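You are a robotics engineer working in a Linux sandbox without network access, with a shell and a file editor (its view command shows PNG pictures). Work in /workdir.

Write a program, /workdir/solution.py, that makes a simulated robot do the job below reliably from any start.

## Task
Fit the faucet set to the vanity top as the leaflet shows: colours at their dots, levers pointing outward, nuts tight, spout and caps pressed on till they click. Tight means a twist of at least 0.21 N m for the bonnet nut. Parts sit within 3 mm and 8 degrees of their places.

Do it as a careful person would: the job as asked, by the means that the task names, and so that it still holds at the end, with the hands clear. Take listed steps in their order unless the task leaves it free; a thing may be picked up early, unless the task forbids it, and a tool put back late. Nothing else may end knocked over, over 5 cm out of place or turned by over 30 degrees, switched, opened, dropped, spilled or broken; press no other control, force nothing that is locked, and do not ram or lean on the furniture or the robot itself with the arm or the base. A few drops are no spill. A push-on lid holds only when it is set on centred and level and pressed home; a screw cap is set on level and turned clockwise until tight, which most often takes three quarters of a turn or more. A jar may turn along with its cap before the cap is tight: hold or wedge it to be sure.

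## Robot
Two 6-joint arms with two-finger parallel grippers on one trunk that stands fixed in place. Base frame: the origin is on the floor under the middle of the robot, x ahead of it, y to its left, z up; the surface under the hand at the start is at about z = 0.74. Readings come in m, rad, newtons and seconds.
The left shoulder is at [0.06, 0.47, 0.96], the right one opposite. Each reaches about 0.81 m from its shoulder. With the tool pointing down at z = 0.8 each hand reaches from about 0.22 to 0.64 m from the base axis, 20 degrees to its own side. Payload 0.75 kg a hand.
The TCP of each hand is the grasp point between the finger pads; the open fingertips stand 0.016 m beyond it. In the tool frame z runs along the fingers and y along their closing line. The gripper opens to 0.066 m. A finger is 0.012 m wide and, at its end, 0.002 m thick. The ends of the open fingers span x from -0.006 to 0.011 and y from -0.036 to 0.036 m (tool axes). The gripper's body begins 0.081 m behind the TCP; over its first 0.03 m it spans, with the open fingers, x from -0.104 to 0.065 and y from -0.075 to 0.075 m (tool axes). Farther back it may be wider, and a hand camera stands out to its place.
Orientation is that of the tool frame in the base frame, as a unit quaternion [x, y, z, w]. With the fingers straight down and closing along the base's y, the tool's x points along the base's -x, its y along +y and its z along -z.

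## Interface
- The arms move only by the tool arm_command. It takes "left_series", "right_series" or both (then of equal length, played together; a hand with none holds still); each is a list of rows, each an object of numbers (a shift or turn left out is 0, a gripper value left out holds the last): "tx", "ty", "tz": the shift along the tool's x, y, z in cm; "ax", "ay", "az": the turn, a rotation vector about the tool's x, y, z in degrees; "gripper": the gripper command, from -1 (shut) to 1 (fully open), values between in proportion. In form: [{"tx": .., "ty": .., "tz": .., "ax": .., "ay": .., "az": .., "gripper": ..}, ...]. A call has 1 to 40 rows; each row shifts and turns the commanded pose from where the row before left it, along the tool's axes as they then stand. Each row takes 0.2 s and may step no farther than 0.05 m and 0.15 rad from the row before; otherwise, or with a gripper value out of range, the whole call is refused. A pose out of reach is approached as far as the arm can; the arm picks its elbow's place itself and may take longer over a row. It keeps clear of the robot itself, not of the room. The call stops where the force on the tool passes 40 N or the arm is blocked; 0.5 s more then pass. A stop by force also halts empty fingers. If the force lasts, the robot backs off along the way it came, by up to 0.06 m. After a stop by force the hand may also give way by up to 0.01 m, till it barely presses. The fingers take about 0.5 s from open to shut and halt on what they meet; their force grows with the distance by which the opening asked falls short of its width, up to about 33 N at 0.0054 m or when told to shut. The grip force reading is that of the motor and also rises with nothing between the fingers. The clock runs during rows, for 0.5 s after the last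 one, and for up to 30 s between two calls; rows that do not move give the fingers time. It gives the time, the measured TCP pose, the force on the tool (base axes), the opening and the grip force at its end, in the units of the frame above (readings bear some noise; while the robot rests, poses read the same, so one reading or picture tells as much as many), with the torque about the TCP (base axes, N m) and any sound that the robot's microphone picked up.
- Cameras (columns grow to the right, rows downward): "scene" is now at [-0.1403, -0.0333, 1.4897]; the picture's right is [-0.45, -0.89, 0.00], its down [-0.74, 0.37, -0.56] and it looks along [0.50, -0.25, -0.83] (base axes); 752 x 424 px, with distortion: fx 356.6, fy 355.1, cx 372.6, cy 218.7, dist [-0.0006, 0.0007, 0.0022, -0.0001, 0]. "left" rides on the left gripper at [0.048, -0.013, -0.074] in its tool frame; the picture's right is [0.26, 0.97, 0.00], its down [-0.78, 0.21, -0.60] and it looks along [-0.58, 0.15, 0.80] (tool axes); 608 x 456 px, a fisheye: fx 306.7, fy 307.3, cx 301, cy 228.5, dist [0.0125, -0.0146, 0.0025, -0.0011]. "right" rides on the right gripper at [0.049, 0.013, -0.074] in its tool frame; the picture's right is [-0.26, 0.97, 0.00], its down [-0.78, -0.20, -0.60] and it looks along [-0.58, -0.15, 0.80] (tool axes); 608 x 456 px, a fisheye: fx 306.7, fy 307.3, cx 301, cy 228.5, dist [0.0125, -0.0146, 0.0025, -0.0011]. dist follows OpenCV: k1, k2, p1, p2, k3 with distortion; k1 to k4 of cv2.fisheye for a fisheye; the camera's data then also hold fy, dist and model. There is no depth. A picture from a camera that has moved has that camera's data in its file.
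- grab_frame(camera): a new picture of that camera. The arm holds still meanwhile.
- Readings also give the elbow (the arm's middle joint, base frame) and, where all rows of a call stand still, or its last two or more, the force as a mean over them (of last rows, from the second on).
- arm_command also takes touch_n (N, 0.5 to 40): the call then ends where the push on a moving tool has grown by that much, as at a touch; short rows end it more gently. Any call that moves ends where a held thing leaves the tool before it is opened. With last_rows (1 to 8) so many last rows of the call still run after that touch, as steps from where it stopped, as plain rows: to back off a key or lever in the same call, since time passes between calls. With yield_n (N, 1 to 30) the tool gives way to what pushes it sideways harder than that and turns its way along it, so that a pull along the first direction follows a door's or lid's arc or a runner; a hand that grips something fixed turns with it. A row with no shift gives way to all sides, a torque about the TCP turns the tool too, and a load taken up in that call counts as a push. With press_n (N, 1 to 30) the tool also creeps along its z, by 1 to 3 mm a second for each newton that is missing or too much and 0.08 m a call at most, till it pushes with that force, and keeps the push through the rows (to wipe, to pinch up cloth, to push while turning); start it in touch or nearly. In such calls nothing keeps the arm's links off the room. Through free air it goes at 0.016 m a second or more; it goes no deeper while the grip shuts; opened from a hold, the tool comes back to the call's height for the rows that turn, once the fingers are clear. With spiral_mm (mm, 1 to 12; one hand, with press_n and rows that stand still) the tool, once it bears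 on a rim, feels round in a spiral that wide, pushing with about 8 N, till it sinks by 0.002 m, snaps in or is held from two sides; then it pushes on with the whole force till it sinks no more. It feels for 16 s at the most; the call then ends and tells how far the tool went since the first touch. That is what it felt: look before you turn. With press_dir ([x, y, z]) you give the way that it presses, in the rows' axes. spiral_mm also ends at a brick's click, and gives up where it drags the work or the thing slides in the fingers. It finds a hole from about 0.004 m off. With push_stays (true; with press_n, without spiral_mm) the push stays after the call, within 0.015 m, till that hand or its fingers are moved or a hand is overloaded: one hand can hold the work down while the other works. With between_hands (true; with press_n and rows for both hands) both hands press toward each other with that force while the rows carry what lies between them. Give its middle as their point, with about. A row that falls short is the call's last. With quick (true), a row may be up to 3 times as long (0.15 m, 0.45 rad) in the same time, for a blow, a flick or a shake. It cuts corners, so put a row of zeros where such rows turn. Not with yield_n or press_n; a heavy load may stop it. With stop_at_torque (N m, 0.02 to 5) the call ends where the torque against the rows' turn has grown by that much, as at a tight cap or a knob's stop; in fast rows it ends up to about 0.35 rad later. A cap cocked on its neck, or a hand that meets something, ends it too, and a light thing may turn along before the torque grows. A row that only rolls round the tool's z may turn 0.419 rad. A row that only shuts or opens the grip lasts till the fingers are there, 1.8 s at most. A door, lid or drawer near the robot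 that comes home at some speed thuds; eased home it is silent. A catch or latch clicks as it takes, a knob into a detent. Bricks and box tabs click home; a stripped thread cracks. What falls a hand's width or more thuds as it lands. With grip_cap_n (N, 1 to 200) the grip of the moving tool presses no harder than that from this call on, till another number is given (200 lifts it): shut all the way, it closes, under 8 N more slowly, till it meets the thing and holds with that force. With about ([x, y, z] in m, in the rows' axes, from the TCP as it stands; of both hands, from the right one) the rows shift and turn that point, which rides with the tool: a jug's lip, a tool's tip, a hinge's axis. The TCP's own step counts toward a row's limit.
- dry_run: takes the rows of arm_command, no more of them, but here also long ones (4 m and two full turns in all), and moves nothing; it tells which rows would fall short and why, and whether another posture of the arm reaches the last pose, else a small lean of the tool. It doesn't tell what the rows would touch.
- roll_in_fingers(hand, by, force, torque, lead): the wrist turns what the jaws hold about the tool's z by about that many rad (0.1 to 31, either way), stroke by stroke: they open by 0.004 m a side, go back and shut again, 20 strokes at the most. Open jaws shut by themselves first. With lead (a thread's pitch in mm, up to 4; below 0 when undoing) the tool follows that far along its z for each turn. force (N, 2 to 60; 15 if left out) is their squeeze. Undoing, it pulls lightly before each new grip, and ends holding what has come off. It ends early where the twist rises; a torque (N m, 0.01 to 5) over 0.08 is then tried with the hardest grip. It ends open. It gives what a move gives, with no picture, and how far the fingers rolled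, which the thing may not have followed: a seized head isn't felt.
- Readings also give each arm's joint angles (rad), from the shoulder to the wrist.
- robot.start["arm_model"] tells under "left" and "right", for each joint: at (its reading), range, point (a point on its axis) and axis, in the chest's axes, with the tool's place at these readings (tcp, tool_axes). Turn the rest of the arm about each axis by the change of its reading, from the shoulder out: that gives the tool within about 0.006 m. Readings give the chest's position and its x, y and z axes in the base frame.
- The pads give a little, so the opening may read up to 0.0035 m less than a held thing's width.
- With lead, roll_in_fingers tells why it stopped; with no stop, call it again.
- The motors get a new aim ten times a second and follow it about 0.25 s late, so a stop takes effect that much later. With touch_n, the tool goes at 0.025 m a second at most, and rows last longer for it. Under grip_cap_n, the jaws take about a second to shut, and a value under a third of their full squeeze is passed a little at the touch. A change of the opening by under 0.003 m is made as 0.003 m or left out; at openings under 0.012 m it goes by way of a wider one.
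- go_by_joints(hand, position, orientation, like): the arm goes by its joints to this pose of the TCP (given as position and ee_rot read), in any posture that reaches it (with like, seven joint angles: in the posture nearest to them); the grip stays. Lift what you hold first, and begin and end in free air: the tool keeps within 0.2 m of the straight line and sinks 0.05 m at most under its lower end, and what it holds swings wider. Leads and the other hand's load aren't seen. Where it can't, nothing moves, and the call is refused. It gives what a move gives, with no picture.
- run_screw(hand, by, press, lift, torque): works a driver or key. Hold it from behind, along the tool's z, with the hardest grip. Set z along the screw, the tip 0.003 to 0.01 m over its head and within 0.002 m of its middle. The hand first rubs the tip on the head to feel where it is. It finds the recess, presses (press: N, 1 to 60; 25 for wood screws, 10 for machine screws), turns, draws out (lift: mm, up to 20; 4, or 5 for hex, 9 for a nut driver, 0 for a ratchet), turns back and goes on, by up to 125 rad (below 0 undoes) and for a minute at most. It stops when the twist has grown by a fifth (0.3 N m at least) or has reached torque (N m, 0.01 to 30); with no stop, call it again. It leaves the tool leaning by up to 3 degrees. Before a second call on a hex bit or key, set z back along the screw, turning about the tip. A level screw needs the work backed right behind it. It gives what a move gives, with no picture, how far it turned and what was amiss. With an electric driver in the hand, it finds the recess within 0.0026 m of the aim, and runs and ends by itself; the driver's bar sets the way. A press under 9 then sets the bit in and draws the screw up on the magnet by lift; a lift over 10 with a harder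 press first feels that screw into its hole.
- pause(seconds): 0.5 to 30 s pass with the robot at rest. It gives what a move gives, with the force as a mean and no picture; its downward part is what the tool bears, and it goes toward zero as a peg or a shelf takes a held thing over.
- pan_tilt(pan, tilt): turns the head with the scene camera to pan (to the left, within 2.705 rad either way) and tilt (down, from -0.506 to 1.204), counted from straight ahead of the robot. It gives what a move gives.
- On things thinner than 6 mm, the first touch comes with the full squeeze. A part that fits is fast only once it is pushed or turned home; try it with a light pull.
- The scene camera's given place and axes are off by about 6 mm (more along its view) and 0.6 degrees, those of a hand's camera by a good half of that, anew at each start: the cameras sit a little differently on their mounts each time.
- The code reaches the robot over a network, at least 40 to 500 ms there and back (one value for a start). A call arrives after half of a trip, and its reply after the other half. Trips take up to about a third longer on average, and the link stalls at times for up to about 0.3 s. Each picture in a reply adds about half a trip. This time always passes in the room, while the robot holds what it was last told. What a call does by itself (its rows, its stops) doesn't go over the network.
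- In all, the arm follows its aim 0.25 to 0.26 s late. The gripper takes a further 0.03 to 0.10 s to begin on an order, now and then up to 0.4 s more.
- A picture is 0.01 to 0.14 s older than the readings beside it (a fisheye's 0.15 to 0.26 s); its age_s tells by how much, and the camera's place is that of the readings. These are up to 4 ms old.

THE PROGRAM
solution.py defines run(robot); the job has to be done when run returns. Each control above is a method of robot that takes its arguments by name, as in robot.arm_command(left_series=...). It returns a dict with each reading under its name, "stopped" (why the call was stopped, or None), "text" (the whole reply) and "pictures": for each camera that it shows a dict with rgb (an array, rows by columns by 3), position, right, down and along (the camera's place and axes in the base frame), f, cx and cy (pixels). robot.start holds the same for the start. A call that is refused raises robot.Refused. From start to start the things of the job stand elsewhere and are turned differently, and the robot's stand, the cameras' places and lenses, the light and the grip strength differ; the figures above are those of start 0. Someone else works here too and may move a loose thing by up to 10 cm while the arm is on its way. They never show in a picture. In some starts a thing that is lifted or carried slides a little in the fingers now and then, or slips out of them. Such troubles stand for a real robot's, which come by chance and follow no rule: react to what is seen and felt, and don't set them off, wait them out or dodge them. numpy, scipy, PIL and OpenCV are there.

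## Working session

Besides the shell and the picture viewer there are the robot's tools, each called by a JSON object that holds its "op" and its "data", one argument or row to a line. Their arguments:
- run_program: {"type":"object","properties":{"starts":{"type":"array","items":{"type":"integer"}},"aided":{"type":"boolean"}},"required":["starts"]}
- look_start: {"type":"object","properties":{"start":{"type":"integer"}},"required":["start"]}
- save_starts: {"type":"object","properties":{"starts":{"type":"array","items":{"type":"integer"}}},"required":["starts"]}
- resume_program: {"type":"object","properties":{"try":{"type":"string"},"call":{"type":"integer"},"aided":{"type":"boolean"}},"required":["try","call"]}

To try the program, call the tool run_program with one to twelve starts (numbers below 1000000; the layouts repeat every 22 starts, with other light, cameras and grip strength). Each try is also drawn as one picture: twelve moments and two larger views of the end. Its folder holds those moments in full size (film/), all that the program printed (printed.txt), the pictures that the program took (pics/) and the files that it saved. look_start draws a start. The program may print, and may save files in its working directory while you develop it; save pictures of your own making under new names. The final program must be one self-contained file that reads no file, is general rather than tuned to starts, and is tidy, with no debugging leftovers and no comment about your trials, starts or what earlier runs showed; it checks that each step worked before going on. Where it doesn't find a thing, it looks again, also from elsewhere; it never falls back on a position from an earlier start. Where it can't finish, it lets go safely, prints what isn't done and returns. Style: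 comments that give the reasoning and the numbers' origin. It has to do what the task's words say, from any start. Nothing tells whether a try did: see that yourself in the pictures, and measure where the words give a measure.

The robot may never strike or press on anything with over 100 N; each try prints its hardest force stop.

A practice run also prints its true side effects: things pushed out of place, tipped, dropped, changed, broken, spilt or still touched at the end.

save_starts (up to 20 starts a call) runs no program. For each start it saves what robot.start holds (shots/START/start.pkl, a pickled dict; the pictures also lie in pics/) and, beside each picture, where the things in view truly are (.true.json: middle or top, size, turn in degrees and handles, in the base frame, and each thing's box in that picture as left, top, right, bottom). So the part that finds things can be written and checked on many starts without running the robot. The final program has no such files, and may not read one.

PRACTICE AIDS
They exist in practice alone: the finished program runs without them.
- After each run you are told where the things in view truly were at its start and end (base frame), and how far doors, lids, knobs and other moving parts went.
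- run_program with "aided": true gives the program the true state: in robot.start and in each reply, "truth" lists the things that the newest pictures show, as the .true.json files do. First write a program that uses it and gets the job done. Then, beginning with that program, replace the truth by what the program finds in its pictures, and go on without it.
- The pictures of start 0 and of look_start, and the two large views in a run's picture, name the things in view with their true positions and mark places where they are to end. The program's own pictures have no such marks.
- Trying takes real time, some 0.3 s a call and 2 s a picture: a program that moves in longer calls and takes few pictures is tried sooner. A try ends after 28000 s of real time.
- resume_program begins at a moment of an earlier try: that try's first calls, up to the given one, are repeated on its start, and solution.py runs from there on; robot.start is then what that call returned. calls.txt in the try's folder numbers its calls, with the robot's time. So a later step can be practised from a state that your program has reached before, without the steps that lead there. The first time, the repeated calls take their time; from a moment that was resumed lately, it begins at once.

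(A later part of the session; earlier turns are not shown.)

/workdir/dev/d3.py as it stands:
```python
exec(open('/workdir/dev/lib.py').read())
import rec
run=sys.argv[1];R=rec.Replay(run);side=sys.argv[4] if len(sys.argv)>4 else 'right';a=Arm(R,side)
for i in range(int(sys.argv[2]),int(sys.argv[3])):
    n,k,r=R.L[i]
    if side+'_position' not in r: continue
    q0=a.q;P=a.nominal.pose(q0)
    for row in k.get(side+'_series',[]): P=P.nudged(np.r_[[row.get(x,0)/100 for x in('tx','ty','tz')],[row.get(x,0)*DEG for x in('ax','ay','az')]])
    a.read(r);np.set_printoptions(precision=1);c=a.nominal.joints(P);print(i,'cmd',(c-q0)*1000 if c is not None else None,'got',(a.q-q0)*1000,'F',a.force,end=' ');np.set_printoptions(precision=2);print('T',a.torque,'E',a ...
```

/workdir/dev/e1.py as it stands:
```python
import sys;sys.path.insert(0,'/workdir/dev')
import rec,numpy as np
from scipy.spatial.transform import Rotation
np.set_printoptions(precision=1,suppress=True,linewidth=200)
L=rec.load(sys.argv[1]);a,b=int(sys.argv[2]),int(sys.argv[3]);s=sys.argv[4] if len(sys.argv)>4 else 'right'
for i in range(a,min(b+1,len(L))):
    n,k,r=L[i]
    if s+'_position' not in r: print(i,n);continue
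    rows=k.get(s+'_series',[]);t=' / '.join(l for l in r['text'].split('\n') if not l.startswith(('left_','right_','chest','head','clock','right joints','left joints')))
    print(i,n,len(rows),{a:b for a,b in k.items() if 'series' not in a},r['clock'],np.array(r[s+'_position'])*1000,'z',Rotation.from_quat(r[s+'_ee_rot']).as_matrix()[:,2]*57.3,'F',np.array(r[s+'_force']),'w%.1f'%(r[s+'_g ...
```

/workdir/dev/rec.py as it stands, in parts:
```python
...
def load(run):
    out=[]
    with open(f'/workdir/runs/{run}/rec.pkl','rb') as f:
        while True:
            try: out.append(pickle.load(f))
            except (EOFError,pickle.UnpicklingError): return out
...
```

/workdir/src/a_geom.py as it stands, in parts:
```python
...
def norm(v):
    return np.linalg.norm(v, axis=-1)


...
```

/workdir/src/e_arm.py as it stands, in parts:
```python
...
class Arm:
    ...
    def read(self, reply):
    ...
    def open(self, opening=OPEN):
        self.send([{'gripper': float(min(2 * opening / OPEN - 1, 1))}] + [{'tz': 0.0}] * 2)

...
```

{"op": "run_program", "data": {
  "starts": [1,3,6,8,10,13,15,16],
  "aided": true
}}

```text
start 1: the program ran to its end; ended at 1952 s after 1019 calls; force stops 0; side effects: none; picture: runs/022_start1/film.png
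truly, at the start (base frame, m): red-banded cartridge middle [0.632, 0.121, 0.782], turned -81.0 degrees; handle bell middle [0.512, 0.147, 0.763], turned -93.0 degrees; faucet lever middle [0.553, -0.499, 0.766], turned -90.0 degrees; blue-banded cartridge middle [0.613, 0.24, 0.782], turned -81.0 degrees; handle bell middle [0.412, -0.563, 0.763], turned -75.0 degrees; faucet lever middle [0.633, -0.499, 0.766], turned -90.0 degrees; base ring middle [0.404, 0.098, 0.744], turned -89.0 degrees; base ring middle [0.377, -0.462, 0.744], turned -89.0 degrees; base ring middle [0.402, 0.199, 0.744], turned -74.0 degrees; seal sleeve middle [0.3, 0.152, 0.749], turned -99.0 degrees; lift pin middle [0.623, 0.18, 0.79], turned -81.0 degrees; drain stopper middle [0.44, -0.685, 0.762], turned -57.0 degrees; bonnet nut middle [0.511, 0.053, 0.749], turned -118.0 degrees; red index cap middle [0.398, -0.629, 0.747], turned -93.0 degrees; bonnet nut middle [0.488, -0.436, 0.749], turned -105.0 degrees; blue index cap middle [0.498, 0.281, 0.747], turned -94.0 degrees
truly, at the end (base frame, m): red-banded cartridge middle [0.528, -0.098, 0.867], turned 135.0 degrees; handle bell middle [0.512, 0.147, 0.763], turned -93.0 degrees; faucet lever middle [0.528, -0.332, 0.887], turned -91.0 degrees; handle bell middle [0.529, -0.302, 0.856], turned -45.0 degrees; faucet lever middle [0.633, -0.499, 0.765], turned -90.0 degrees; base ring middle [0.528, -0.099, 0.829], turned -119.0 degrees; base ring middle [0.528, -0.302, 0.829], turned 16.0 degrees; base ring middle [0.529, -0.2, 0.829], turned -119.0 degrees; lift pin middle [0.358, 0.07, 0.784], turned -147.0 degrees; drain stopper middle [0.411, -0.2, 0.77], turned -12.0 degrees; bonnet nut middle [0.528, -0.099, 0.853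], turned -178.0 degrees; red index cap middle [0.398, -0.629, 0.747], turned -93.0 degrees; blue index cap middle [0.528, -0.302, 0.902], turned -170.0 degrees; faucet spout middle [0.476, -0.207, 0.898], turned -89.0 degrees; leaflet middle [0.828, -0.277, 0.873], turned -97.0 degrees; peg board middle [0.594, -0.539, 0.766], turned -90.0 degrees

start 3: the program ran to its end; ended at 1052 s after 612 calls; force stops 1, the hardest at 40 N; side effects: none; picture: runs/022_start3/film.png
truly, at the start (base frame, m): red-banded cartridge middle [0.567, 0.039, 0.782], turned -117.0 degrees; handle bell middle [0.484, 0.054, 0.763], turned -87.0 degrees; faucet lever middle [0.526, -0.668, 0.766], turned -78.0 degrees; blue-banded cartridge middle [0.621, 0.146, 0.782], turned -117.0 degrees; handle bell middle [0.393, -0.672, 0.763], turned -64.0 degrees; faucet lever middle [0.604, -0.651, 0.766], turned -78.0 degrees; base ring middle [0.39, -0.035, 0.744], turned -92.0 degrees; base ring middle [0.371, -0.583, 0.744], turned -76.0 degrees; base ring middle [0.394, 0.091, 0.744], turned -92.0 degrees; seal sleeve middle [0.317, -0.078, 0.749], turned -108.0 degrees; lift pin middle [0.594, 0.092, 0.79], turned -117.0 degrees; drain stopper middle [0.442, -0.755, 0.762], turned -100.0 degrees; bonnet nut middle [0.464, -0.031, 0.749], turned -106.0 degrees; red index cap middle [0.293, -0.67, 0.747], turned -70.0 degrees; blue index cap middle [0.453, 0.158, 0.747], turned -113.0 degrees; faucet spout middle [0.588, -0.757, 0.829], turned -78.0 degrees
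truly, at the end (base frame, m): red-banded cartridge middle [0.529, -0.198, 0.867], turned -108.0 degrees; handle bell middle [0.484, 0.054, 0.763], turned -87.0 degrees; faucet lever middle [0.526, -0.668, 0.766], turned -78.0 degrees; handle bell middle [0.528, -0.402, 0.856], turned -19.0 degrees; faucet lever middle [0.526, -0.432, 0.887], turned -93.0 degrees; base ring middle [0.529, -0.3, 0.829], turned -157.0 degrees; base ring middle [0.529, -0.402, 0.829], turned 0.0 degrees; base ring middle [0.394, 0.091, 0.744], turned -92.0 degrees; seal sleeve middle [0.529, -0.3, 0.839], turned 15.0 degrees; lift pin middle [0.298, -0.007, 0.745], turned 11.0 degrees; drain stopper middle [0.411, -0.3, 0.77], turned -41.0 degrees; bonnet nut middle [0.464, -0.031, 0.749], turned -106.0 degrees; red index cap middle [0.293, -0.67, 0.747], turned -70.0 degrees; blue index cap middle [0.528, -0.402, 0.902], turned -177.0 degrees; faucet spout middle [0.588, -0.757, 0.829], turned -78.0 degrees; drilled block middle [0.592, 0.092, 0.754], turned -116.0 degrees

start 6: the program ran to its end; ended at 1708 s after 973 calls; force stops 0; side effects: none; picture: runs/022_start6/film.png
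truly, at the start (base frame, m): red-banded cartridge middle [0.563, 0.031, 0.782], turned -67.0 degrees; handle bell middle [0.412, 0.129, 0.763], turned -85.0 degrees; faucet lever middle [0.479, -0.512, 0.766], turned -102.0 degrees; blue-banded cartridge middle [0.517, 0.141, 0.782], turned -67.0 degrees; handle bell middle [0.348, -0.618, 0.763], turned -107.0 degrees; faucet lever middle [0.557, -0.528, 0.766], turned -102.0 degrees; base ring middle [0.327, 0.053, 0.744], turned -107.0 degrees; base ring middle [0.296, -0.53, 0.744], turned -92.0 degrees; base ring middle [0.312, 0.144, 0.744], turned -90.0 degrees; seal sleeve middle [0.247, 0.024, 0.749], turned -93.0 degrees; lift pin middle [0.54, 0.086, 0.79], turned -67.0 degrees; drain stopper middle [0.333, -0.716, 0.762], turned -95.0 degrees; bonnet nut middle [0.423, -0.003, 0.749], turned -126.0 degrees; red index cap middle [0.241, -0.636, 0.747], turned -75.0 degrees; blue index cap middle [0.426, 0.056, 0.747], turned -62.0 degrees; faucet spout middle [0.499, -0.618, 0.829], turned -102.0 degrees
truly, at the end (base frame, m): handle bell middle [0.478, -0.148, 0.856], turned -100.0 degrees; faucet lever middle [0.478, -0.119, 0.887], turned 90.0 degrees; blue-banded cartridge middle [0.478, -0.351, 0.867], turned -123.0 degrees; handle bell middle [0.478, -0.351, 0.856], turned -61.0 degrees; faucet lever middle [0.477, -0.381, 0.887], turned -92.0 degrees; base ring middle [0.479, -0.148, 0.829], turned -108.0 degrees; base ring middle [0.479, -0.351, 0.829], turned -17.0 degrees; base ring middle [0.478, -0.249, 0.829], turned -15.0 degrees; seal sleeve middle [0.479, -0.25, 0.839], turned -90.0 degrees; lift pin middle [0.518, -0.251, 0.869], turned -1.0 degrees; drain stopper middle [0.361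, -0.25, 0.77], turned -35.0 degrees; red index cap middle [0.478, -0.149, 0.902], turned 31.0 degrees; blue index cap middle [0.478, -0.351, 0.902], turned -77.0 degrees; faucet spout middle [0.425, -0.249, 0.897], turned -90.0 degrees; leaflet middle [0.772, -0.211, 0.873], turned -89.0 degrees; peg board middle [0.508, -0.559, 0.766], turned -101.0 degrees

start 8: the program ran to its end; ended at 619 s after 342 calls; force stops 0; side effects: none; picture: runs/022_start8/film.png
truly, at the start (base frame, m): red-banded cartridge middle [0.55, -0.039, 0.782], turned -95.0 degrees; handle bell middle [0.428, 0.101, 0.763], turned -97.0 degrees; faucet lever middle [0.446, -0.621, 0.766], turned -67.0 degrees; blue-banded cartridge middle [0.562, 0.081, 0.782], turned -95.0 degrees; handle bell middle [0.298, -0.667, 0.763], turned -95.0 degrees; base ring middle [0.308, -0.053, 0.744], turned -64.0 degrees; base ring middle [0.265, 0.113, 0.744], turned -115.0 degrees; seal sleeve middle [0.25, 0.034, 0.749], turned -67.0 degrees; lift pin middle [0.556, 0.021, 0.79], turned -95.0 degrees; drain stopper middle [0.355, -0.738, 0.762], turned -67.0 degrees; bonnet nut middle [0.368, 0.032, 0.749], turned -115.0 degrees; red index cap middle [0.212, -0.631, 0.747], turned -104.0 degrees; blue index cap middle [0.449, 0.043, 0.747], turned -58.0 degrees; faucet spout middle [0.523, -0.697, 0.829], turned -67.0 degrees; drilled block middle [0.556, 0.021, 0.754], turned -95.0 degrees
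truly, at the end (base frame, m): red-banded cartridge middle [0.428, -0.198, 0.867], turned -106.0 degrees; handle bell middle [0.428, 0.101, 0.763], turned -97.0 degrees; faucet lever middle [0.446, -0.621, 0.766], turned -67.0 degrees; blue-banded cartridge middle [0.183, -0.074, 0.749], turned -143.0 degrees; handle bell middle [0.298, -0.667, 0.763], turned -95.0 degrees; faucet lever middle [0.52, -0.59, 0.766], turned -67.0 degrees; base ring middle [0.329, -0.072, 0.744], turned -61.0 degrees; base ring middle [0.265, 0.113, 0.744], turned -115.0 degrees; seal sleeve middle [0.25, 0.034, 0.749], turned -67.0 degrees; lift pin middle [0.467, -0.3, 0.869], turned -134.0 degrees; drain stopper middle [0.31, -0.299, 0.77], turned -7.0 degrees; bonnet nut middle [0.428, -0.198, 0.853], turned 8.0 degrees; red index cap middle [0.212, -0.631, 0.747], turned -104.0 degrees; blue index cap middle [0.449, 0.043, 0.747], turned -58.0 degrees; faucet spout middle [0.523, -0.697, 0.829], turned -67.0 degrees; leaflet middle [0.715, -0.366, 0.873], turned -90.0 degrees

start 10: the program ran to its end; ended at 331 s after 192 calls; force stops 0; side effects: none; picture: runs/022_start10/film.png
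truly, at the start (base frame, m): red-banded cartridge middle [0.53, -0.006, 0.782], turned -118.0 degrees; handle bell middle [0.414, 0.122, 0.763], turned -62.0 degrees; faucet lever middle [0.483, -0.589, 0.766], turned -81.0 degrees; blue-banded cartridge middle [0.586, 0.1, 0.782], turned -118.0 degrees; handle bell middle [0.381, -0.597, 0.763], turned -77.0 degrees; faucet lever middle [0.562, -0.576, 0.766], turned -81.0 degrees; base ring middle [0.296, -0.003, 0.744], turned -97.0 degrees; base ring middle [0.28, -0.511, 0.744], turned -96.0 degrees; base ring middle [0.307, 0.142, 0.744], turned -94.0 degrees; seal sleeve middle [0.276, 0.082, 0.749], turned -100.0 degrees; lift pin middle [0.558, 0.047, 0.79], turned -118.0 degrees; drain stopper middle [0.363, -0.689, 0.762], turned -82.0 degrees; bonnet nut middle [0.407, 0.039, 0.749], turned -101.0 degrees; red index cap middle [0.322, -0.591, 0.747], turned -93.0 degrees; blue index cap middle [0.46, 0.187, 0.747], turned -109.0 degrees; faucet spout middle [0.54, -0.681, 0.829], turned -81.0 degrees
truly, at the end (base frame, m): red-banded cartridge middle [0.254, 0.122, 0.749], turned -151.0 degrees; handle bell middle [0.414, 0.122, 0.763], turned -62.0 degrees; faucet lever middle [0.483, -0.589, 0.766], turned -81.0 degrees; blue-banded cartridge middle [0.586, 0.101, 0.782], turned -119.0 degrees; handle bell middle [0.381, -0.597, 0.763], turned -77.0 degrees; faucet lever middle [0.562, -0.576, 0.766], turned -81.0 degrees; base ring middle [0.478, -0.249, 0.829], turned -157.0 degrees; base ring middle [0.28, -0.511, 0.744], turned -96.0 degrees; base ring middle [0.307, 0.142, 0.744], turned -94.0 degrees; seal sleeve middle [0.271, 0.091, 0.752], turned -151.0 degrees; lift pin middle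 [0.518, -0.25, 0.869], turned -151.0 degrees; drain stopper middle [0.36, -0.249, 0.77], turned -21.0 degrees; bonnet nut middle [0.407, 0.039, 0.749], turned -101.0 degrees; red index cap middle [0.322, -0.591, 0.747], turned -93.0 degrees; blue index cap middle [0.46, 0.187, 0.747], turned -109.0 degrees; faucet spout middle [0.54, -0.681, 0.829], turned -81.0 degrees

start 13: the program ran to its end; ended at 1411 s after 798 calls; force stops 1, the hardest at 40 N; side effects: none; picture: runs/022_start13/film.png
truly, at the start (base frame, m): red-banded cartridge middle [0.541, 0.033, 0.782], turned -116.0 degrees; handle bell middle [0.434, 0.126, 0.763], turned -87.0 degrees; faucet lever middle [0.572, -0.541, 0.766], turned -87.0 degrees; blue-banded cartridge middle [0.594, 0.141, 0.782], turned -116.0 degrees; handle bell middle [0.446, -0.618, 0.763], turned -69.0 degrees; faucet lever middle [0.652, -0.536, 0.766], turned -87.0 degrees; base ring middle [0.367, 0.041, 0.744], turned -112.0 degrees; base ring middle [0.315, -0.485, 0.744], turned -104.0 degrees; base ring middle [0.292, 0.151, 0.744], turned -70.0 degrees; seal sleeve middle [0.279, -0.006, 0.749], turned -88.0 degrees; lift pin middle [0.568, 0.087, 0.79], turned -116.0 degrees; drain stopper middle [0.255, -0.674, 0.762], turned -95.0 degrees; bonnet nut middle [0.455, 0.022, 0.749], turned -93.0 degrees; red index cap middle [0.354, -0.631, 0.747], turned -76.0 degrees; blue index cap middle [0.359, 0.214, 0.747], turned -110.0 degrees; faucet spout middle [0.619, -0.638, 0.829], turned -87.0 degrees
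truly, at the end (base frame, m): red-banded cartridge middle [0.477, -0.148, 0.867], turned -121.0 degrees; handle bell middle [0.351, 0.071, 0.763], turned -65.0 degrees; faucet lever middle [0.476, -0.381, 0.887], turned -92.0 degrees; handle bell middle [0.478, -0.351, 0.856], turned -8.0 degrees; faucet lever middle [0.651, -0.536, 0.766], turned -87.0 degrees; base ring middle [0.479, -0.148, 0.829], turned -128.0 degrees; base ring middle [0.478, -0.351, 0.829], turned 0.0 degrees; base ring middle [0.478, -0.249, 0.829], turned -14.0 degrees; seal sleeve middle [0.478, -0.249, 0.839], turned -147.0 degrees; lift pin middle [0.415, 0.143, 0.745], turned 144.0 degrees; drain stopper middle [0.36, -0.25, 0.77], turned -36.0 degrees; bonnet nut middle [0.478, -0.148, 0.853], turned -63.0 degrees; red index cap middle [0.354, -0.631, 0.747], turned -76.0 degrees; blue index cap middle [0.477, -0.352, 0.902], turned 161.0 degrees; faucet spout middle [0.619, -0.638, 0.829], turned -87.0 degrees; drilled block middle [0.564, 0.088, 0.754], turned -115.0 degrees

start 15: the program ran to its end; ended at 947 s after 515 calls; force stops 0; side effects: none; picture: runs/022_start15/film.png
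truly, at the start (base frame, m): red-banded cartridge middle [0.531, 0.065, 0.782], turned -88.0 degrees; handle bell middle [0.439, 0.104, 0.763], turned -129.0 degrees; faucet lever middle [0.561, -0.551, 0.766], turned -117.0 degrees; blue-banded cartridge middle [0.527, 0.185, 0.782], turned -88.0 degrees; handle bell middle [0.415, -0.611, 0.763], turned -100.0 degrees; faucet lever middle [0.632, -0.588, 0.766], turned -117.0 degrees; base ring middle [0.339, -0.001, 0.744], turned -126.0 degrees; base ring middle [0.251, -0.552, 0.744], turned -77.0 degrees; base ring middle [0.338, 0.12, 0.744], turned -56.0 degrees; seal sleeve middle [0.231, 0.11, 0.749], turned -85.0 degrees; lift pin middle [0.529, 0.125, 0.79], turned -88.0 degrees; drain stopper middle [0.342, -0.666, 0.762], turned -92.0 degrees; bonnet nut middle [0.421, -0.004, 0.749], turned -121.0 degrees; red index cap middle [0.269, -0.623, 0.747], turned -110.0 degrees; blue index cap middle [0.42, 0.188, 0.747], turned -104.0 degrees; faucet spout middle [0.552, -0.659, 0.829], turned -117.0 degrees
truly, at the end (base frame, m): handle bell middle [0.478, -0.148, 0.856], turned -148.0 degrees; faucet lever middle [0.477, -0.118, 0.887], turned 91.0 degrees; blue-banded cartridge middle [0.526, 0.185, 0.782], turned -77.0 degrees; handle bell middle [0.415, -0.611, 0.763], turned -100.0 degrees; faucet lever middle [0.631, -0.587, 0.765], turned -116.0 degrees; base ring middle [0.478, -0.148, 0.829], turned 171.0 degrees; base ring middle [0.479, -0.25, 0.829], turned -61.0 degrees; base ring middle [0.338, 0.12, 0.744], turned -56.0 degrees; seal sleeve middle [0.478, -0.25, 0.839], turned -56.0 degrees; lift pin middle [0.528, 0.125, 0.79], turned -88.0 degrees; drain stopper middle [0.36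, -0.25, 0.77], turned -31.0 degrees; red index cap middle [0.478, -0.148, 0.902], turned -34.0 degrees; blue index cap middle [0.42, 0.188, 0.747], turned -104.0 degrees; faucet spout middle [0.552, -0.66, 0.829], turned -117.0 degrees; peg board middle [0.577, -0.605, 0.766], turned -117.0 degrees

start 16: the program ran to its end; ended at 1518 s after 934 calls; force stops 0; side effects: none; picture: runs/022_start16/film.png
truly, at the start (base frame, m): red-banded cartridge middle [0.588, -0.166, 0.782], turned -76.0 degrees; handle bell middle [0.449, 0.011, 0.763], turned -77.0 degrees; faucet lever middle [0.554, -0.653, 0.766], turned -110.0 degrees; blue-banded cartridge middle [0.559, -0.049, 0.782], turned -76.0 degrees; faucet lever middle [0.629, -0.681, 0.766], turned -110.0 degrees; base ring middle [0.333, -0.086, 0.744], turned -117.0 degrees; base ring middle [0.311, -0.652, 0.744], turned -62.0 degrees; base ring middle [0.322, 0.072, 0.744], turned -90.0 degrees; seal sleeve middle [0.263, -0.011, 0.749], turned -83.0 degrees; lift pin middle [0.573, -0.108, 0.79], turned -76.0 degrees; drain stopper middle [0.422, -0.671, 0.762], turned -77.0 degrees; bonnet nut middle [0.425, -0.079, 0.749], turned -59.0 degrees; red index cap middle [0.349, -0.747, 0.747], turned -128.0 degrees; blue index cap middle [0.476, -0.047, 0.747], turned -65.0 degrees; faucet spout middle [0.56, -0.761, 0.829], turned -110.0 degrees; drilled block middle [0.573, -0.108, 0.754], turned -76.0 degrees
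truly, at the end (base frame, m): red-banded cartridge middle [0.477, -0.249, 0.867], turned -76.0 degrees; handle bell middle [0.478, -0.248, 0.856], turned -93.0 degrees; faucet lever middle [0.476, -0.219, 0.887], turned 92.0 degrees; blue-banded cartridge middle [0.477, -0.452, 0.867], turned -104.0 degrees; handle bell middle [0.478, -0.452, 0.856], turned -10.0 degrees; faucet lever middle [0.479, -0.481, 0.886], turned -86.0 degrees; base ring middle [0.478, -0.248, 0.829], turned -178.0 degrees; base ring middle [0.478, -0.452, 0.829], turned -33.0 degrees; base ring middle [0.478, -0.35, 0.829], turned -135.0 degrees; seal sleeve middle [0.477, -0.351, 0.839], turned -66.0 degrees; lift pin middle [0.519, -0.35, 0.869], turned -94.0 degrees; drain stopper middle [0.36, -0.35, 0.77], turned -26.0 degrees; bonnet nut middle [0.478, -0.248, 0.853], turned -132.0 degrees; red index cap middle [0.477, -0.249, 0.902], turned -51.0 degrees; blue index cap middle [0.476, -0.047, 0.747], turned -65.0 degrees; faucet spout middle [0.351, -0.455, 0.821], turned 98.0 degrees
```

```bash
cd /workdir && cat > dev/f.py <<'E'
import sys,glob,re
for d in sorted(sum((glob.glob(f'/workdir/runs/{a}*') for a in sys.argv[1:]),[])):
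    L=open(d+'/out.txt').read().split('\n');print('==',d.split('/')[-1],*[l for l in L if ' parts ' in l]);plan=0
    for i,l in enumerate(L):
        if 'PLAN' in l: plan=i
        if 'FAIL' in l or 'Error' in l: print('  ',re.sub(r' t\d+| q \(.*\) to',' ',L[plan])[:110].replace('PLAN ',''),'|',L[i-1][-70:] if i-1>plan else '','|',l.replace('; the commanded pose is now the measured one','').replace('  FAIL','').replace(' hand was stopped: stopped','')[:120])
E
python3 dev/f.py 022
```

```text
== 022_start1 19 parts [ 0.52 -0.2   0.83]
   539 base ring (332 -54 825) cost (1.0)  right tilt 8  (523 -103 825) |  619   lower 1 free -5.1 max 5.2 (-2.5 -4.5 48.6)-5 | 619  the base ring does not go on
   896   ease (-0.1 -0.7 -0.0)2 896 lift pin (353 66 854) cost (0.8)  right tilt 24  (561 -204 825) | 899   sight lift pin 0.81/0.31 (-0.2 -0.4 -1.1) | 899  the lift pin is not where it was
   909 spout (627 -604 758) cost (0.3)  right tilt 16  (522 -204 833) |  1014   lower 1 free 1.5 max 2.9 (2.9 0.4 3.9)1 | 1014  the spout does not go on
== 022_start10 19 parts [ 0.48 -0.25  0.83]
   55   ease (-0.7 -0.3 0.0)0 55 red cartridge (280 81 854) cost (0.8)  right tilt 16  (481 -147 831) | 58   sight red cartridge 0.58/0.45 (2.1 2.7 5.0) | 58  the red cartridge is not where it was
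   68 blue cartridge (591 102 746) cost (5.8)  left tilt -56  (281 21 850) | 72   sight blue cartridge 0.62/1.00 (-6.6 1.3 -1.1) | 73  the left hand cannot reach
   118 seal sleeve (278 84 740) cost (0.4)  right tilt 8  (482 -249 830) | 121   sight seal sleeve 0.22/1.00 (-3.4 8.8 0.2) | 121  the seal sleeve is not where it was
== 022_start13 19 parts [ 0.48 -0.25  0.83]
   586 handle bell (438 127 740) cost (1.8)  right tilt 40  (482 -148 833) | 589   sight handle bell 0.05/0.67 (-11.1 1.8 -0.2) | 589  the handle bell is not where it was
   770   ease (-0.1 -0.1 -1.0)1 770 lift pin (282 20 853) cost (0.6)  right tilt 0  (521 -249 825) | 778   ease (0.5 0.5 0.9)-6 779   shut 12.1 of 13.0 10.8 | 785  the right in row 7 (right hand): the force on the tool passed its limit at 40 N (the readings are from after the st
   795 spout (662 -637 758) cost (0.7)  right tilt 24  (482 -249 832) |  | 798  the right in row 7 (right hand): the arm was blocked (hand on the other arm)
== 022_start15 19 parts [ 0.48 -0.25  0.83]
   77 blue cartridge (525 191 746) cost (5.6)  left tilt -56  (275 24 850) | 87   ease (0.3 -0.2 -0.5)1 88   shut 11.3 of 13.0 14.2 | 89  the left in row 7 (left hand): the held thing left the tool
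   494 lift pin (526 131 746) cost (4.8)  left tilt -48  (305 24 850) | 498   sight lift pin 0.85/1.00 (-0.3 -0.0 0.6) | 501  the fingers did not get down beside the lift pin
   506 spout (589 -675 758) cost (0.2)  right tilt 8  (477 -245 833) | 510   sight spout 0.34/0.78 (1.4 0.4 0.1) | 510  the spout is not where it was
== 022_start16 19 parts [ 0.48 -0.35  0.83]
   638 lever (640 -648 758) cost (0.9)  right tilt 0  (477 -447 879) |  735   lower 2 free 0.5 max 1.1 (0.6 -0.2 12.1)0 (1.1 -0.2 11.2)9 | 735  the lever does not go on
   836 spout (598 -773 758) cost (0.5)  right tilt 16  (477 -346 833) |  929   lower 1 free -0.2 max 1.6 (1.5 0.6 34.9)-0 | 929  the spout does not go on
== 022_start3 19 parts [ 0.53 -0.3   0.83]
   124 bonnet nut (464 -30 740) cost (0.6)  right tilt 8  (527 -198 849) | 127   sight bonnet nut 0.73/1.00 (0.1 0.3 0.3) | 133  the fingers did not get down beside the bonnet nut
   582   ease (-0.2 1.1 0.9)1 582 lift pin (298 3 855) cost (0.6)  right tilt 0  (565 -300 825) | 598   vanity 0.08/0.22 (-0.0 -0.1 0.0) | 599  the right in row 3 (right hand): the force on the tool passed its limit at 40 N (the readings are from after the st
   609 spout (623 -752 758) cost (0.9)  right tilt 24  (526 -299 833) |  | 612  the right in row 7 (right hand): the arm was blocked (hand on the other arm)
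== 022_start6 19 parts [ 0.47 -0.25  0.83]
   884 spout (532 -627 758) cost (0.0)  right tilt 0  (474 -249 833) |  968   lower 1 free -1.8 max 2.4 (-1.2 2.0 14.2)-2 | 968  the spout does not go on
== 022_start8 18 parts [ 0.43 -0.3   0.83]
   88   ease (-0.2 1.5 -1.7)-0 88 blue cartridge (286 -30 852) cost (inf)   |  | 88  no way was found to carry the blue cartridge
   261 base ring (307 -55 740) cost (0.3)  right tilt -8  (426 -201 825) | 264   sight base ring 0.06/1.00 (6.7 -8.5 -0.2) | 264  the base ring is not where it was
   269 base ring (307 -55 740) cost (0.3)  right tilt -8  (426 -302 825) | 272   sight base ring 0.08/1.00 (10.1 -5.8 0.1) | 272  the base ring is not where it was
```

```bash
cd /workdir && cat > dev/ev.py <<'E'
"""truth track of a named thing: dev/ev.py run name from to [side]"""
import sys;sys.path.insert(0,'/workdir/dev')
import rec,numpy as np
from scipy.spatial.transform import Rotation
f0=lambda v:'('+' '.join('%.0f'%x for x in v)+')'
def track(L,name,a,b,s='right'):
    last=None
    for i in range(a,min(b+1,len(L))):
        n,k,r=L[i]
        if s+'_position' not in r: continue
        p=np.array(r[s+'_position']);R=Rotation.from_quat(r[s+'_ee_rot']).as_matrix()
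        T=[t for t in r.get('truth',[]) if name in t['name']]
        if not T: continue
        t=min(T,key=lambda t:np.linalg.norm(t['centre']-p));c=np.array(t['centre']);rel=(c-p)@R*1000;w=r[s+'_gripper_width']*1000
        key=np.r_[rel,t['tilt'],w];key2=np.r_[c*1000,t['tilt'],w]
        if last is None or (abs(key-last[0]).max()>2.2 and abs(key2-last[1]).max()>1.2) or i==b or 'heard' in r['text']:
            print(i,f0(c*1000),'t%d y%d'%(t['tilt'],t['yaw']),'rel',f0(rel),'w%.1f'%w,'F',f0(r[s+'_force']),*[l for l in r['text'].split('\n') if 'heard' in l]);last=key,key2
if __name__=='__main__':
    track(rec.load(sys.argv[1]),sys.argv[2],int(sys.argv[3]),int(sys.argv[4]),*sys.argv[5:])
E
o(){ awk -v a=$2 -v b=$3 '{if($1+0>0)n=$1+0} n>=a&&n<=b' runs/$1/out.txt | cut -c1-${4:-200}; }; declare -f o > dev/o.sh
o 022_start6 884 930; python3 dev/ev.py 022_start6 spout 884 972; o 022_start16 836 870; python3 dev/ev.py 022_start16 spout 836 880;  o 022_start1 909 945
```

```text
884   vanity 0.67/0.53 (0.4 -0.1 0.1)
  done 0.42 (1.3 0.4 -0.7) (0.6 -0.2 0.0) ring (478 -249 829) t0 y-14.0; sleeve (479 -249 839) t0 y-92.0; pin (518 -251 869) t2 y-1.0
884 PLAN spout (532 -627 758) cost (0.0) t49 right tilt 0 q (-0.3 0.6 1.4 -0.0 1.2 -0.1) (0.5 0.4 1.4 -0.0 1.3 0.5) to (474 -249 833)
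887   sight spout 0.41/0.92 (2.0 -1.0 0.3)
893   ease (0.7 -1.0 -0.1)2 894   shut 26.9 of 27.0 27.2
897   hand 0.76/0.67 (5.0 1.0 -1.5) d (0.1 1.0 -3.5) rot (0.3 -0.1 -1.1) w26.9
897   vanity 0.87/0.23 (-0.3 0.0 -0.1)
900   ease (-3.2 -0.5 -2.0)-4  906   lower 6 free -4.1 max 3.2 (0.1 0.1 32.9)-2 (-0.2 -0.1 30.7)-2 (0.3 0.3 27.8)-2
906   wiggle (0.1 0.1 26.8)-3 (-2.4 -1.1 24.2)-2 
 908   lower 1 free -1.6 max 2.6 (-2.4 -1.1 24.2)-2
908   wiggle (-2.5 -1.2 23.9)-3 (-1.2 -2.3 22.9)-1 (0.2 -1.7 21.9)-1 
 911   lower 1 free -1.0 max 1.7 (0.2 -1.7 21.9)-1
911   wiggle (0.1 -1.6 20.9)-2 (-0.5 -2.0 20.0)-3 (-1.4 -2.7 16.9)-1 
 915   lower 1 free -1.3 max 3.1 (-1.4 -2.7 16.9)-1
915   hand 0.84/0.68 (5.1 1.4 -1.6) d (0.1 0.3 -0.1) rot (0.3 -0.4 -0.5) w26.9
915   vanity 0.87/0.23 (-0.2 -0.0 0.1)
917   ease (-1.1 -0.2 -2.8)-3  927   lower 10 free -2.6 max 1.5 (0.5 -0.5 11.8)-1 (0.5 -0.3 5.6)-1 (1.3 0.2 4.5)4
927   wiggle (1.3 0.2 4.4)2 (1.3 0.2 4.6)0 (1.0 0.1 4.6)-1 (0.1 -0.2 4.7)-1 (0.1 -0.2 4.7)1 (-0.0 0.0 4.7)0 
885 (498 -619 829) t0 y-101 rel (295 210 -137) w65.9 F (11 2 -3)
888 (498 -619 829) t0 y-101 rel (35 2 88) w43.2 F (2 0 2)
894 (498 -619 829) t0 y-101 rel (40 4 39) w26.9 F (-4 2 3)
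896 (435 -248 952) t2 y-88 rel (39 -4 40) w26.9 F (1 2 1)
970 (425 -249 897) t16 y-90 rel (49 -5 55) w47.0 F (-7 -4 -0)
972 (425 -249 897) t16 y-90 rel (50 -5 132) w65.9 F (-1 -0 -5)
836   vanity 0.65/0.33 (0.2 -0.1 0.1)
  done 0.70 (0.7 0.1 -0.4) (-0.1 -0.1 -0.0) ring (478 -350 829) t0 y-135.0; sleeve (477 -351 839) t0 y-66.0; pin (517 -350 869) t0 y-89.0
836 PLAN spout (598 -773 758) cost (0.5) t45 right tilt 16 q (-0.5 0.8 1.0 0.0 1.1 -0.2) (0.3 0.1 1.8 -0.1 0.9 0.4) to (477 -346 833)
839   sight spout 0.49/0.72 (3.6 0.5 0.4)
843   ease (-1.4 0.8 -1.9)-3 844   shut 26.8 of 27.0 32.5
847   hand 0.60/0.63 (7.4 0.4 1.9) d (5.4 0.4 1.4) rot (0.7 6.0 -0.9) w26.8
847   vanity 0.82/0.18 (-0.2 0.1 -0.1)
849   ease (-1.0 -1.7 0.8)-2  853   lower 4 free -1.6 max 2.0 (-0.9 0.6 37.7)-1 (-1.1 -0.3 34.8)-1 (0.5 -0.3 34.0)1
853   wiggle (0.9 -0.3 34.1)2 (0.9 -0.3 34.1)-1 (0.8 -0.4 33.9)1 (0.7 -0.4 33.9)1 (0.5 -0.4 34.0)2 (0.3 -0.4 34.0)1 
 859   lower 1 free 1.5 max 0.5 (0.3 -0.4 34.0)1
859   wiggle (-0.9 -0.3 33.9)2 (-1.6 -0.3 33.9)1 (-1.8 -0.1 34.0)3 (0.8 -0.2 34.3)1 (2.0 0.1 33.9)2 (1.9 0.0 33.9)0 
 866   lower 2 free 0.1 max 2.0 (1.9 0.0 33.9)0 (2.0 0.1 33.9)3
866   wiggle (1.9 0.1 33.9)0 (-3.6 -0.4 33.7)3 (-2.0 -0.3 33.8)3 (-0.1 -0.8 33.9)3 (1.9 0.1 33.9)1 (1.6 0.3 33.9)-1 
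837 (559 -761 829) t0 y-110 rel (97 -413 79) w66.0 F (-1 2 -7)
840 (559 -761 829) t0 y-110 rel (58 5 72) w42.4 F (-7 3 -1)
844 (559 -761 829) t0 y-109 rel (47 2 28) w26.8 F (-3 2 0)
845 (556 -761 851) t1 y-109 rel (46 1 30) w26.8 F (2 -1 -10)
846 (433 -351 956) t4 y-89 rel (46 -3 31) w26.8 F (2 1 2)
848 (444 -352 949) t9 y-89 rel (45 -4 30) w26.8 F (12 6 -3)
880 (445 -350 938) t7 y-90 rel (46 -4 28) w26.8 F (4 1 8)
909 PLAN spout (627 -604 758) cost (0.3) t57 right tilt 16 q (-0.3 0.7 1.2 0.1 1.0 -0.3) (0.6 0.5 1.3 -0.1 1.1 0.6) to (522 -204 833)
913   sight spout 0.63/0.84 (0.9 0.7 0.4)
918   ease (-0.1 0.2 0.3)2 919   shut 26.9 of 27.0 33.1
922   hand 0.53/0.68 (3.3 0.9 1.0) d (-0.7 0.9 -1.3) rot (0.5 -0.1 -0.8) w26.9
922   vanity 0.52/0.34 (-0.2 0.3 0.0)
928   ease (0.0 0.3 -0.4)-10  930   lower 2 free -10.2 max 1.7 (0.0 0.3 40.1)-10 (0.5 -1.6 36.4)-4
930   wiggle (-0.5 -1.0 36.0)-4 (-0.9 0.1 36.0)-5 (1.0 0.8 36.7)-6 (1.2 0.9 37.0)-7 (1.3 0.9 37.1)-7 (-0.1 0.7 37.1)-7 
 936   lower 1 free -7.2 max 0.7 (-0.1 0.7 37.1)-7
936   wiggle (-2.7 -1.3 36.9)-6 (-2.1 -1.6 37.3)-7 (4.0 -2.8 39.2)-8 (1.2 1.7 38.9)-7 (1.3 1.8 39.1)-7 (0.3 1.9 38.9)-8 
 943   lower 2 free -8.1 max 1.9 (0.3 1.9 38.9)-8 (-0.2 1.9 38.7)-7
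943   wiggle (-1.5 -1.0 38.3)-7 (-1.2 -1.9 38.5)-8 (1.5 -3.6 39.1)-6 (1.7 -0.0 40.3)-4 (1.8 4.6 40.8)-7 (0.8 3.6 40.8)-8 
```

```bash
cd /workdir && . dev/o.sh; o 022_start1 539 572 170; python3 dev/d3.py 022_start1 552 560; echo; o 022_start3 124 133; python3 dev/e1.py 022_start3 129 133|cut -c1-120; o 022_start15 494 501;  python3 dev/e1.py 022_start15 497 501 left|cut -c1-120; o 022_start13 750 785;o 022_start3 582 599
```

```text
539 PLAN base ring (332 -54 825) cost (1.0) t37 right tilt 8 q (1.0 0.5 1.5 0.1 0.9 -0.0) (0.7 0.9 0.9 0.0 1.2 0.1) to (523 -103 825)
543   sight base ring 0.69/1.00 (0.2 -0.7 0.6)
549   ease (-1.0 0.7 -0.2)1 550   shut 51.0 of 52.8 4.3
553   hand 0.69/0.89 (4.1 -0.0 11.9) d (0.0 -0.0 -0.9) rot (-0.6 -0.2 0.3) w51.0
553   vanity 0.72/0.71 (0.6 0.7 0.1)
556   ease (-0.7 0.3 -2.3)-8  561   lower 5 free -7.9 max 1.0 (0.6 0.5 72.2)-6 (-0.1 -0.1 63.0)-7 (0.5 -0.6 57.8)0
561   wiggle (-0.3 -1.2 56.6)-3 (-0.2 -1.0 55.3)-4 
 563   lower 1 free -4.2 max 1.0 (-0.2 -1.0 55.3)-4
563   wiggle (-0.4 -1.3 54.8)-4 (-0.5 -1.3 54.9)-5 (1.3 -0.8 59.2)-2 (1.8 1.0 61.7)-1 (2.0 2.8 61.9)-4 (-2.1 0.5 61.0)-6 
 569   lower 1 free -5.6 max 2.2 (-2.1 0.5 61.0)-6
569   wiggle (-2.8 -0.9 58.7)-6 
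 571   lower 1 free -5.6 max 2.9 (-2.8 -0.9 58.7)-6
571   hand 0.69/0.89 (4.1 -0.1 11.8) d (0.0 -0.0 -0.0) rot (-0.2 0.0 0.1) w51.0
571   vanity 0.72/0.71 (0.4 0.4 0.1)
552 cmd None got [1189.2  830.2 -934.1   51.4 -103.8  653.4] F [-16.  -12.9  -3.9] T [ 0.12 -0.29 -0.04] E [ 1.47 -0.57  0.3 ]
554 cmd [ 14.5 -34.8  55.5 -18.8 -42.2   7.7] got [ 14.5   1.3  37.6 -12.3 -30.4  11.3] F [21.7 16.8  2. ] T [-0.11  0.33  0.02] E [-3.47  0.11 -0.33]
555 cmd [  0.   -1.1  11.5 -11.5 -10.6  -0.1] got [ -0.2  -1.3   5.9 -12.1  -9.7   0.9] F [12.   9.3 -0.6] T [ 0.3  -0.19  0.  ] E [-2.87 -0.43  0.34]
556 cmd [ 0.   0.1  7.7 -3.1 -4.3  0. ] got [  0.5  -2.9  19.4  -3.  -11.4  -0.8] F [22.5 17.9  2. ] T [-0.13  0.27  0.02] E [-3.53  0.27 -0.29]
557 cmd [  0.   -0.9  22.1  -2.1 -22.2   0.8] got [ -0.1  -0.7  21.7  -0.4 -18.8   0.7] F [22.6 17.9  1.3] T [-0.12  0.3   0.01] E [-3.77  0.24 -0.31]
558 cmd [  0.   -0.1  20.4  -1.7 -22.7   0.8] got [  0.1   0.3   7.8  -2.5 -15.3  -0. ] F [17.9 14.3  2.1] T [-0.11  0.32  0.01] E [-2.31  0.58 -0.32]
559 cmd [  0.   -0.1  19.8  -0.  -17.5   0.8] got [ -0.5   0.9  28.3   1.  -24.8  -0.5] F [17.7 13.9  0.1] T [-0.1   0.26  0.03] E [-3.17  0.18 -0.27]

124   vanity 0.73/0.74 (0.1 -0.2 0.3)
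  done 0.70 (2.2 -0.4 -1.1) (-0.6 -1.0 0.0) cartridge (528 -402 867) t0 y150.0
124 PLAN bonnet nut (464 -30 740) cost (0.6) t25 right tilt 8 q (0.8 1.1 0.8 0.0 1.1 -0.7) (0.5 0.6 1.3 -0.1 1.1 0.1) to (527 -198 849)
127   sight bonnet nut 0.73/1.00 (0.1 0.3 0.3)
133   FAIL the fingers did not get down beside the bonnet nut
129 arm_command 3 {} 225.2 [465.5 -24.  772.7] z [  3.3   7.3 -56.7] F [1.7 1.8 3.9] w48.4 
130 arm_command 3 {} 226.4 [465.5 -25.3 766.4] z [  3.1   7.  -56.8] F [-3.7 -2.8  4.2] w48.4 
131 arm_command 4 {} 227.8 [465.3 -25.2 760.1] z [  3.2   7.1 -56.8] F [5.8 7.1 4.8] w48.4 
132 arm_command 4 {} 229.2 [465.5 -25.2 760.1] z [  3.2   7.3 -56.7] F [-7.2 -8.3  7.8] w48.4 
133 arm_command 4 {} 230.6 [466.4 -24.6 760.3] z [  3.2   7.6 -56.7] F [-4.5 -3.5 11. ] w48.4 
494   vanity 0.61/0.15 (0.3 0.1 0.2)
  done 0.72 (1.9 0.1 -0.1) (0.1 -1.7 0.0) stopper (360 -250 770) t0 y-31.0
494 PLAN lift pin (526 131 746) cost (4.8) t38 left tilt -48 q (-0.4 1.0 1.2 -1.0 1.1 -1.2) (-0.8 0.7 1.2 -0.8 1.4 -1.1) to (305 24 850)
498   sight lift pin 0.85/1.00 (-0.3 -0.0 0.6)
501   FAIL the fingers did not get down beside the lift pin
497 arm_command 17 {} 916.4 [529.2 132.1 838.4] z [ -9.4 -40.8 -39.1] F [-12.6   5.4   4.1] w66.1 
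498 grab_frame
499 arm_command 3 {} 920.0 [530.7 131.8 837.6] z [ -9.  -40.9 -39.1] F [-1.2  0.7  1.9] w22.6 
500 arm_command 5 {} 921.7 [531.3 132.7 807.4] z [ -8.4 -41.7 -38.4] F [ 0.4 -0.3  7. ] w22.6 
501 arm_command 3 {} 923.5 [533.8 131.7 807.5] z [ -7.8 -41.9 -38.3] F [-3.9  2.5 11.7] w20.0 
750   vanity 0.55/0.49 (0.4 0.2 0.0)
  done 0.77 (1.4 -0.3 -0.6) (-0.6 -1.2 -0.0) stopper (360 -250 770) t0 y-36.0
750 PLAN lift pin (573 88 746) cost (5.3) t45 left tilt -56 q (-0.9 1.1 1.0 1.1 1.1 1.3) (-1.4 0.9 1.0 0.8 1.8 1.0) to (282 20 850)
754   sight lift pin 0.67/1.00 (-2.6 -1.0 0.6)
760   ease (-0.3 0.9 0.9)1 761   shut 3.7 of 4.9 14.3
764   hand 0.83/0.77 (6.8 0.1 6.6) d (3.6 0.1 -0.9) rot (-0.1 0.6 -0.2) w3.7
764   vanity 0.71/0.34 (-0.2 -0.1 -0.2)
770   ease (-0.1 -0.1 -1.0)1 770 PLAN lift pin (282 20 853) cost (0.6) t46 right tilt 0 q (1.1 0.7 0.9 0.0 1.6 0.5) (0.4 0.6 1.2 0.0 1.4 -0.1) to (521 -249 825)
773   sight lift pin 0.76/0.71 (0.6 2.0 -1.4)
778   ease (0.5 0.5 0.9)-6 779   shut 12.1 of 13.0 10.8
785   FAIL the right hand was stopped: stopped in row 7 (right hand): the force on the tool passed its limit at 40 N (the readings are from after the stop) (hand on the other arm); the commanded pose 
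582   ease (-0.2 1.1 0.9)1 582 PLAN lift pin (298 3 855) cost (0.6) t45 right tilt 0 q (1.1 0.7 1.0 -0.1 1.5 0.9) (0.3 0.7 1.0 -0.1 1.4 0.2) to (565 -300 825)
585   sight lift pin 0.80/0.72 (1.3 1.0 -1.0)
590   ease (0.1 0.0 0.6)-0 591   shut 12.0 of 13.0 10.4
598   hand 0.63/0.69 (4.1 -0.0 9.9) d (0.1 -0.0 0.3) rot (0.1 0.0 0.0) w12.4
598   vanity 0.08/0.22 (-0.0 -0.1 0.0)
599   FAIL the right hand was stopped: stopped in row 3 (right hand): the force on the tool passed its limit at 40 N (the readings are from after the stop) (hand on the other arm); the commanded pose 
```

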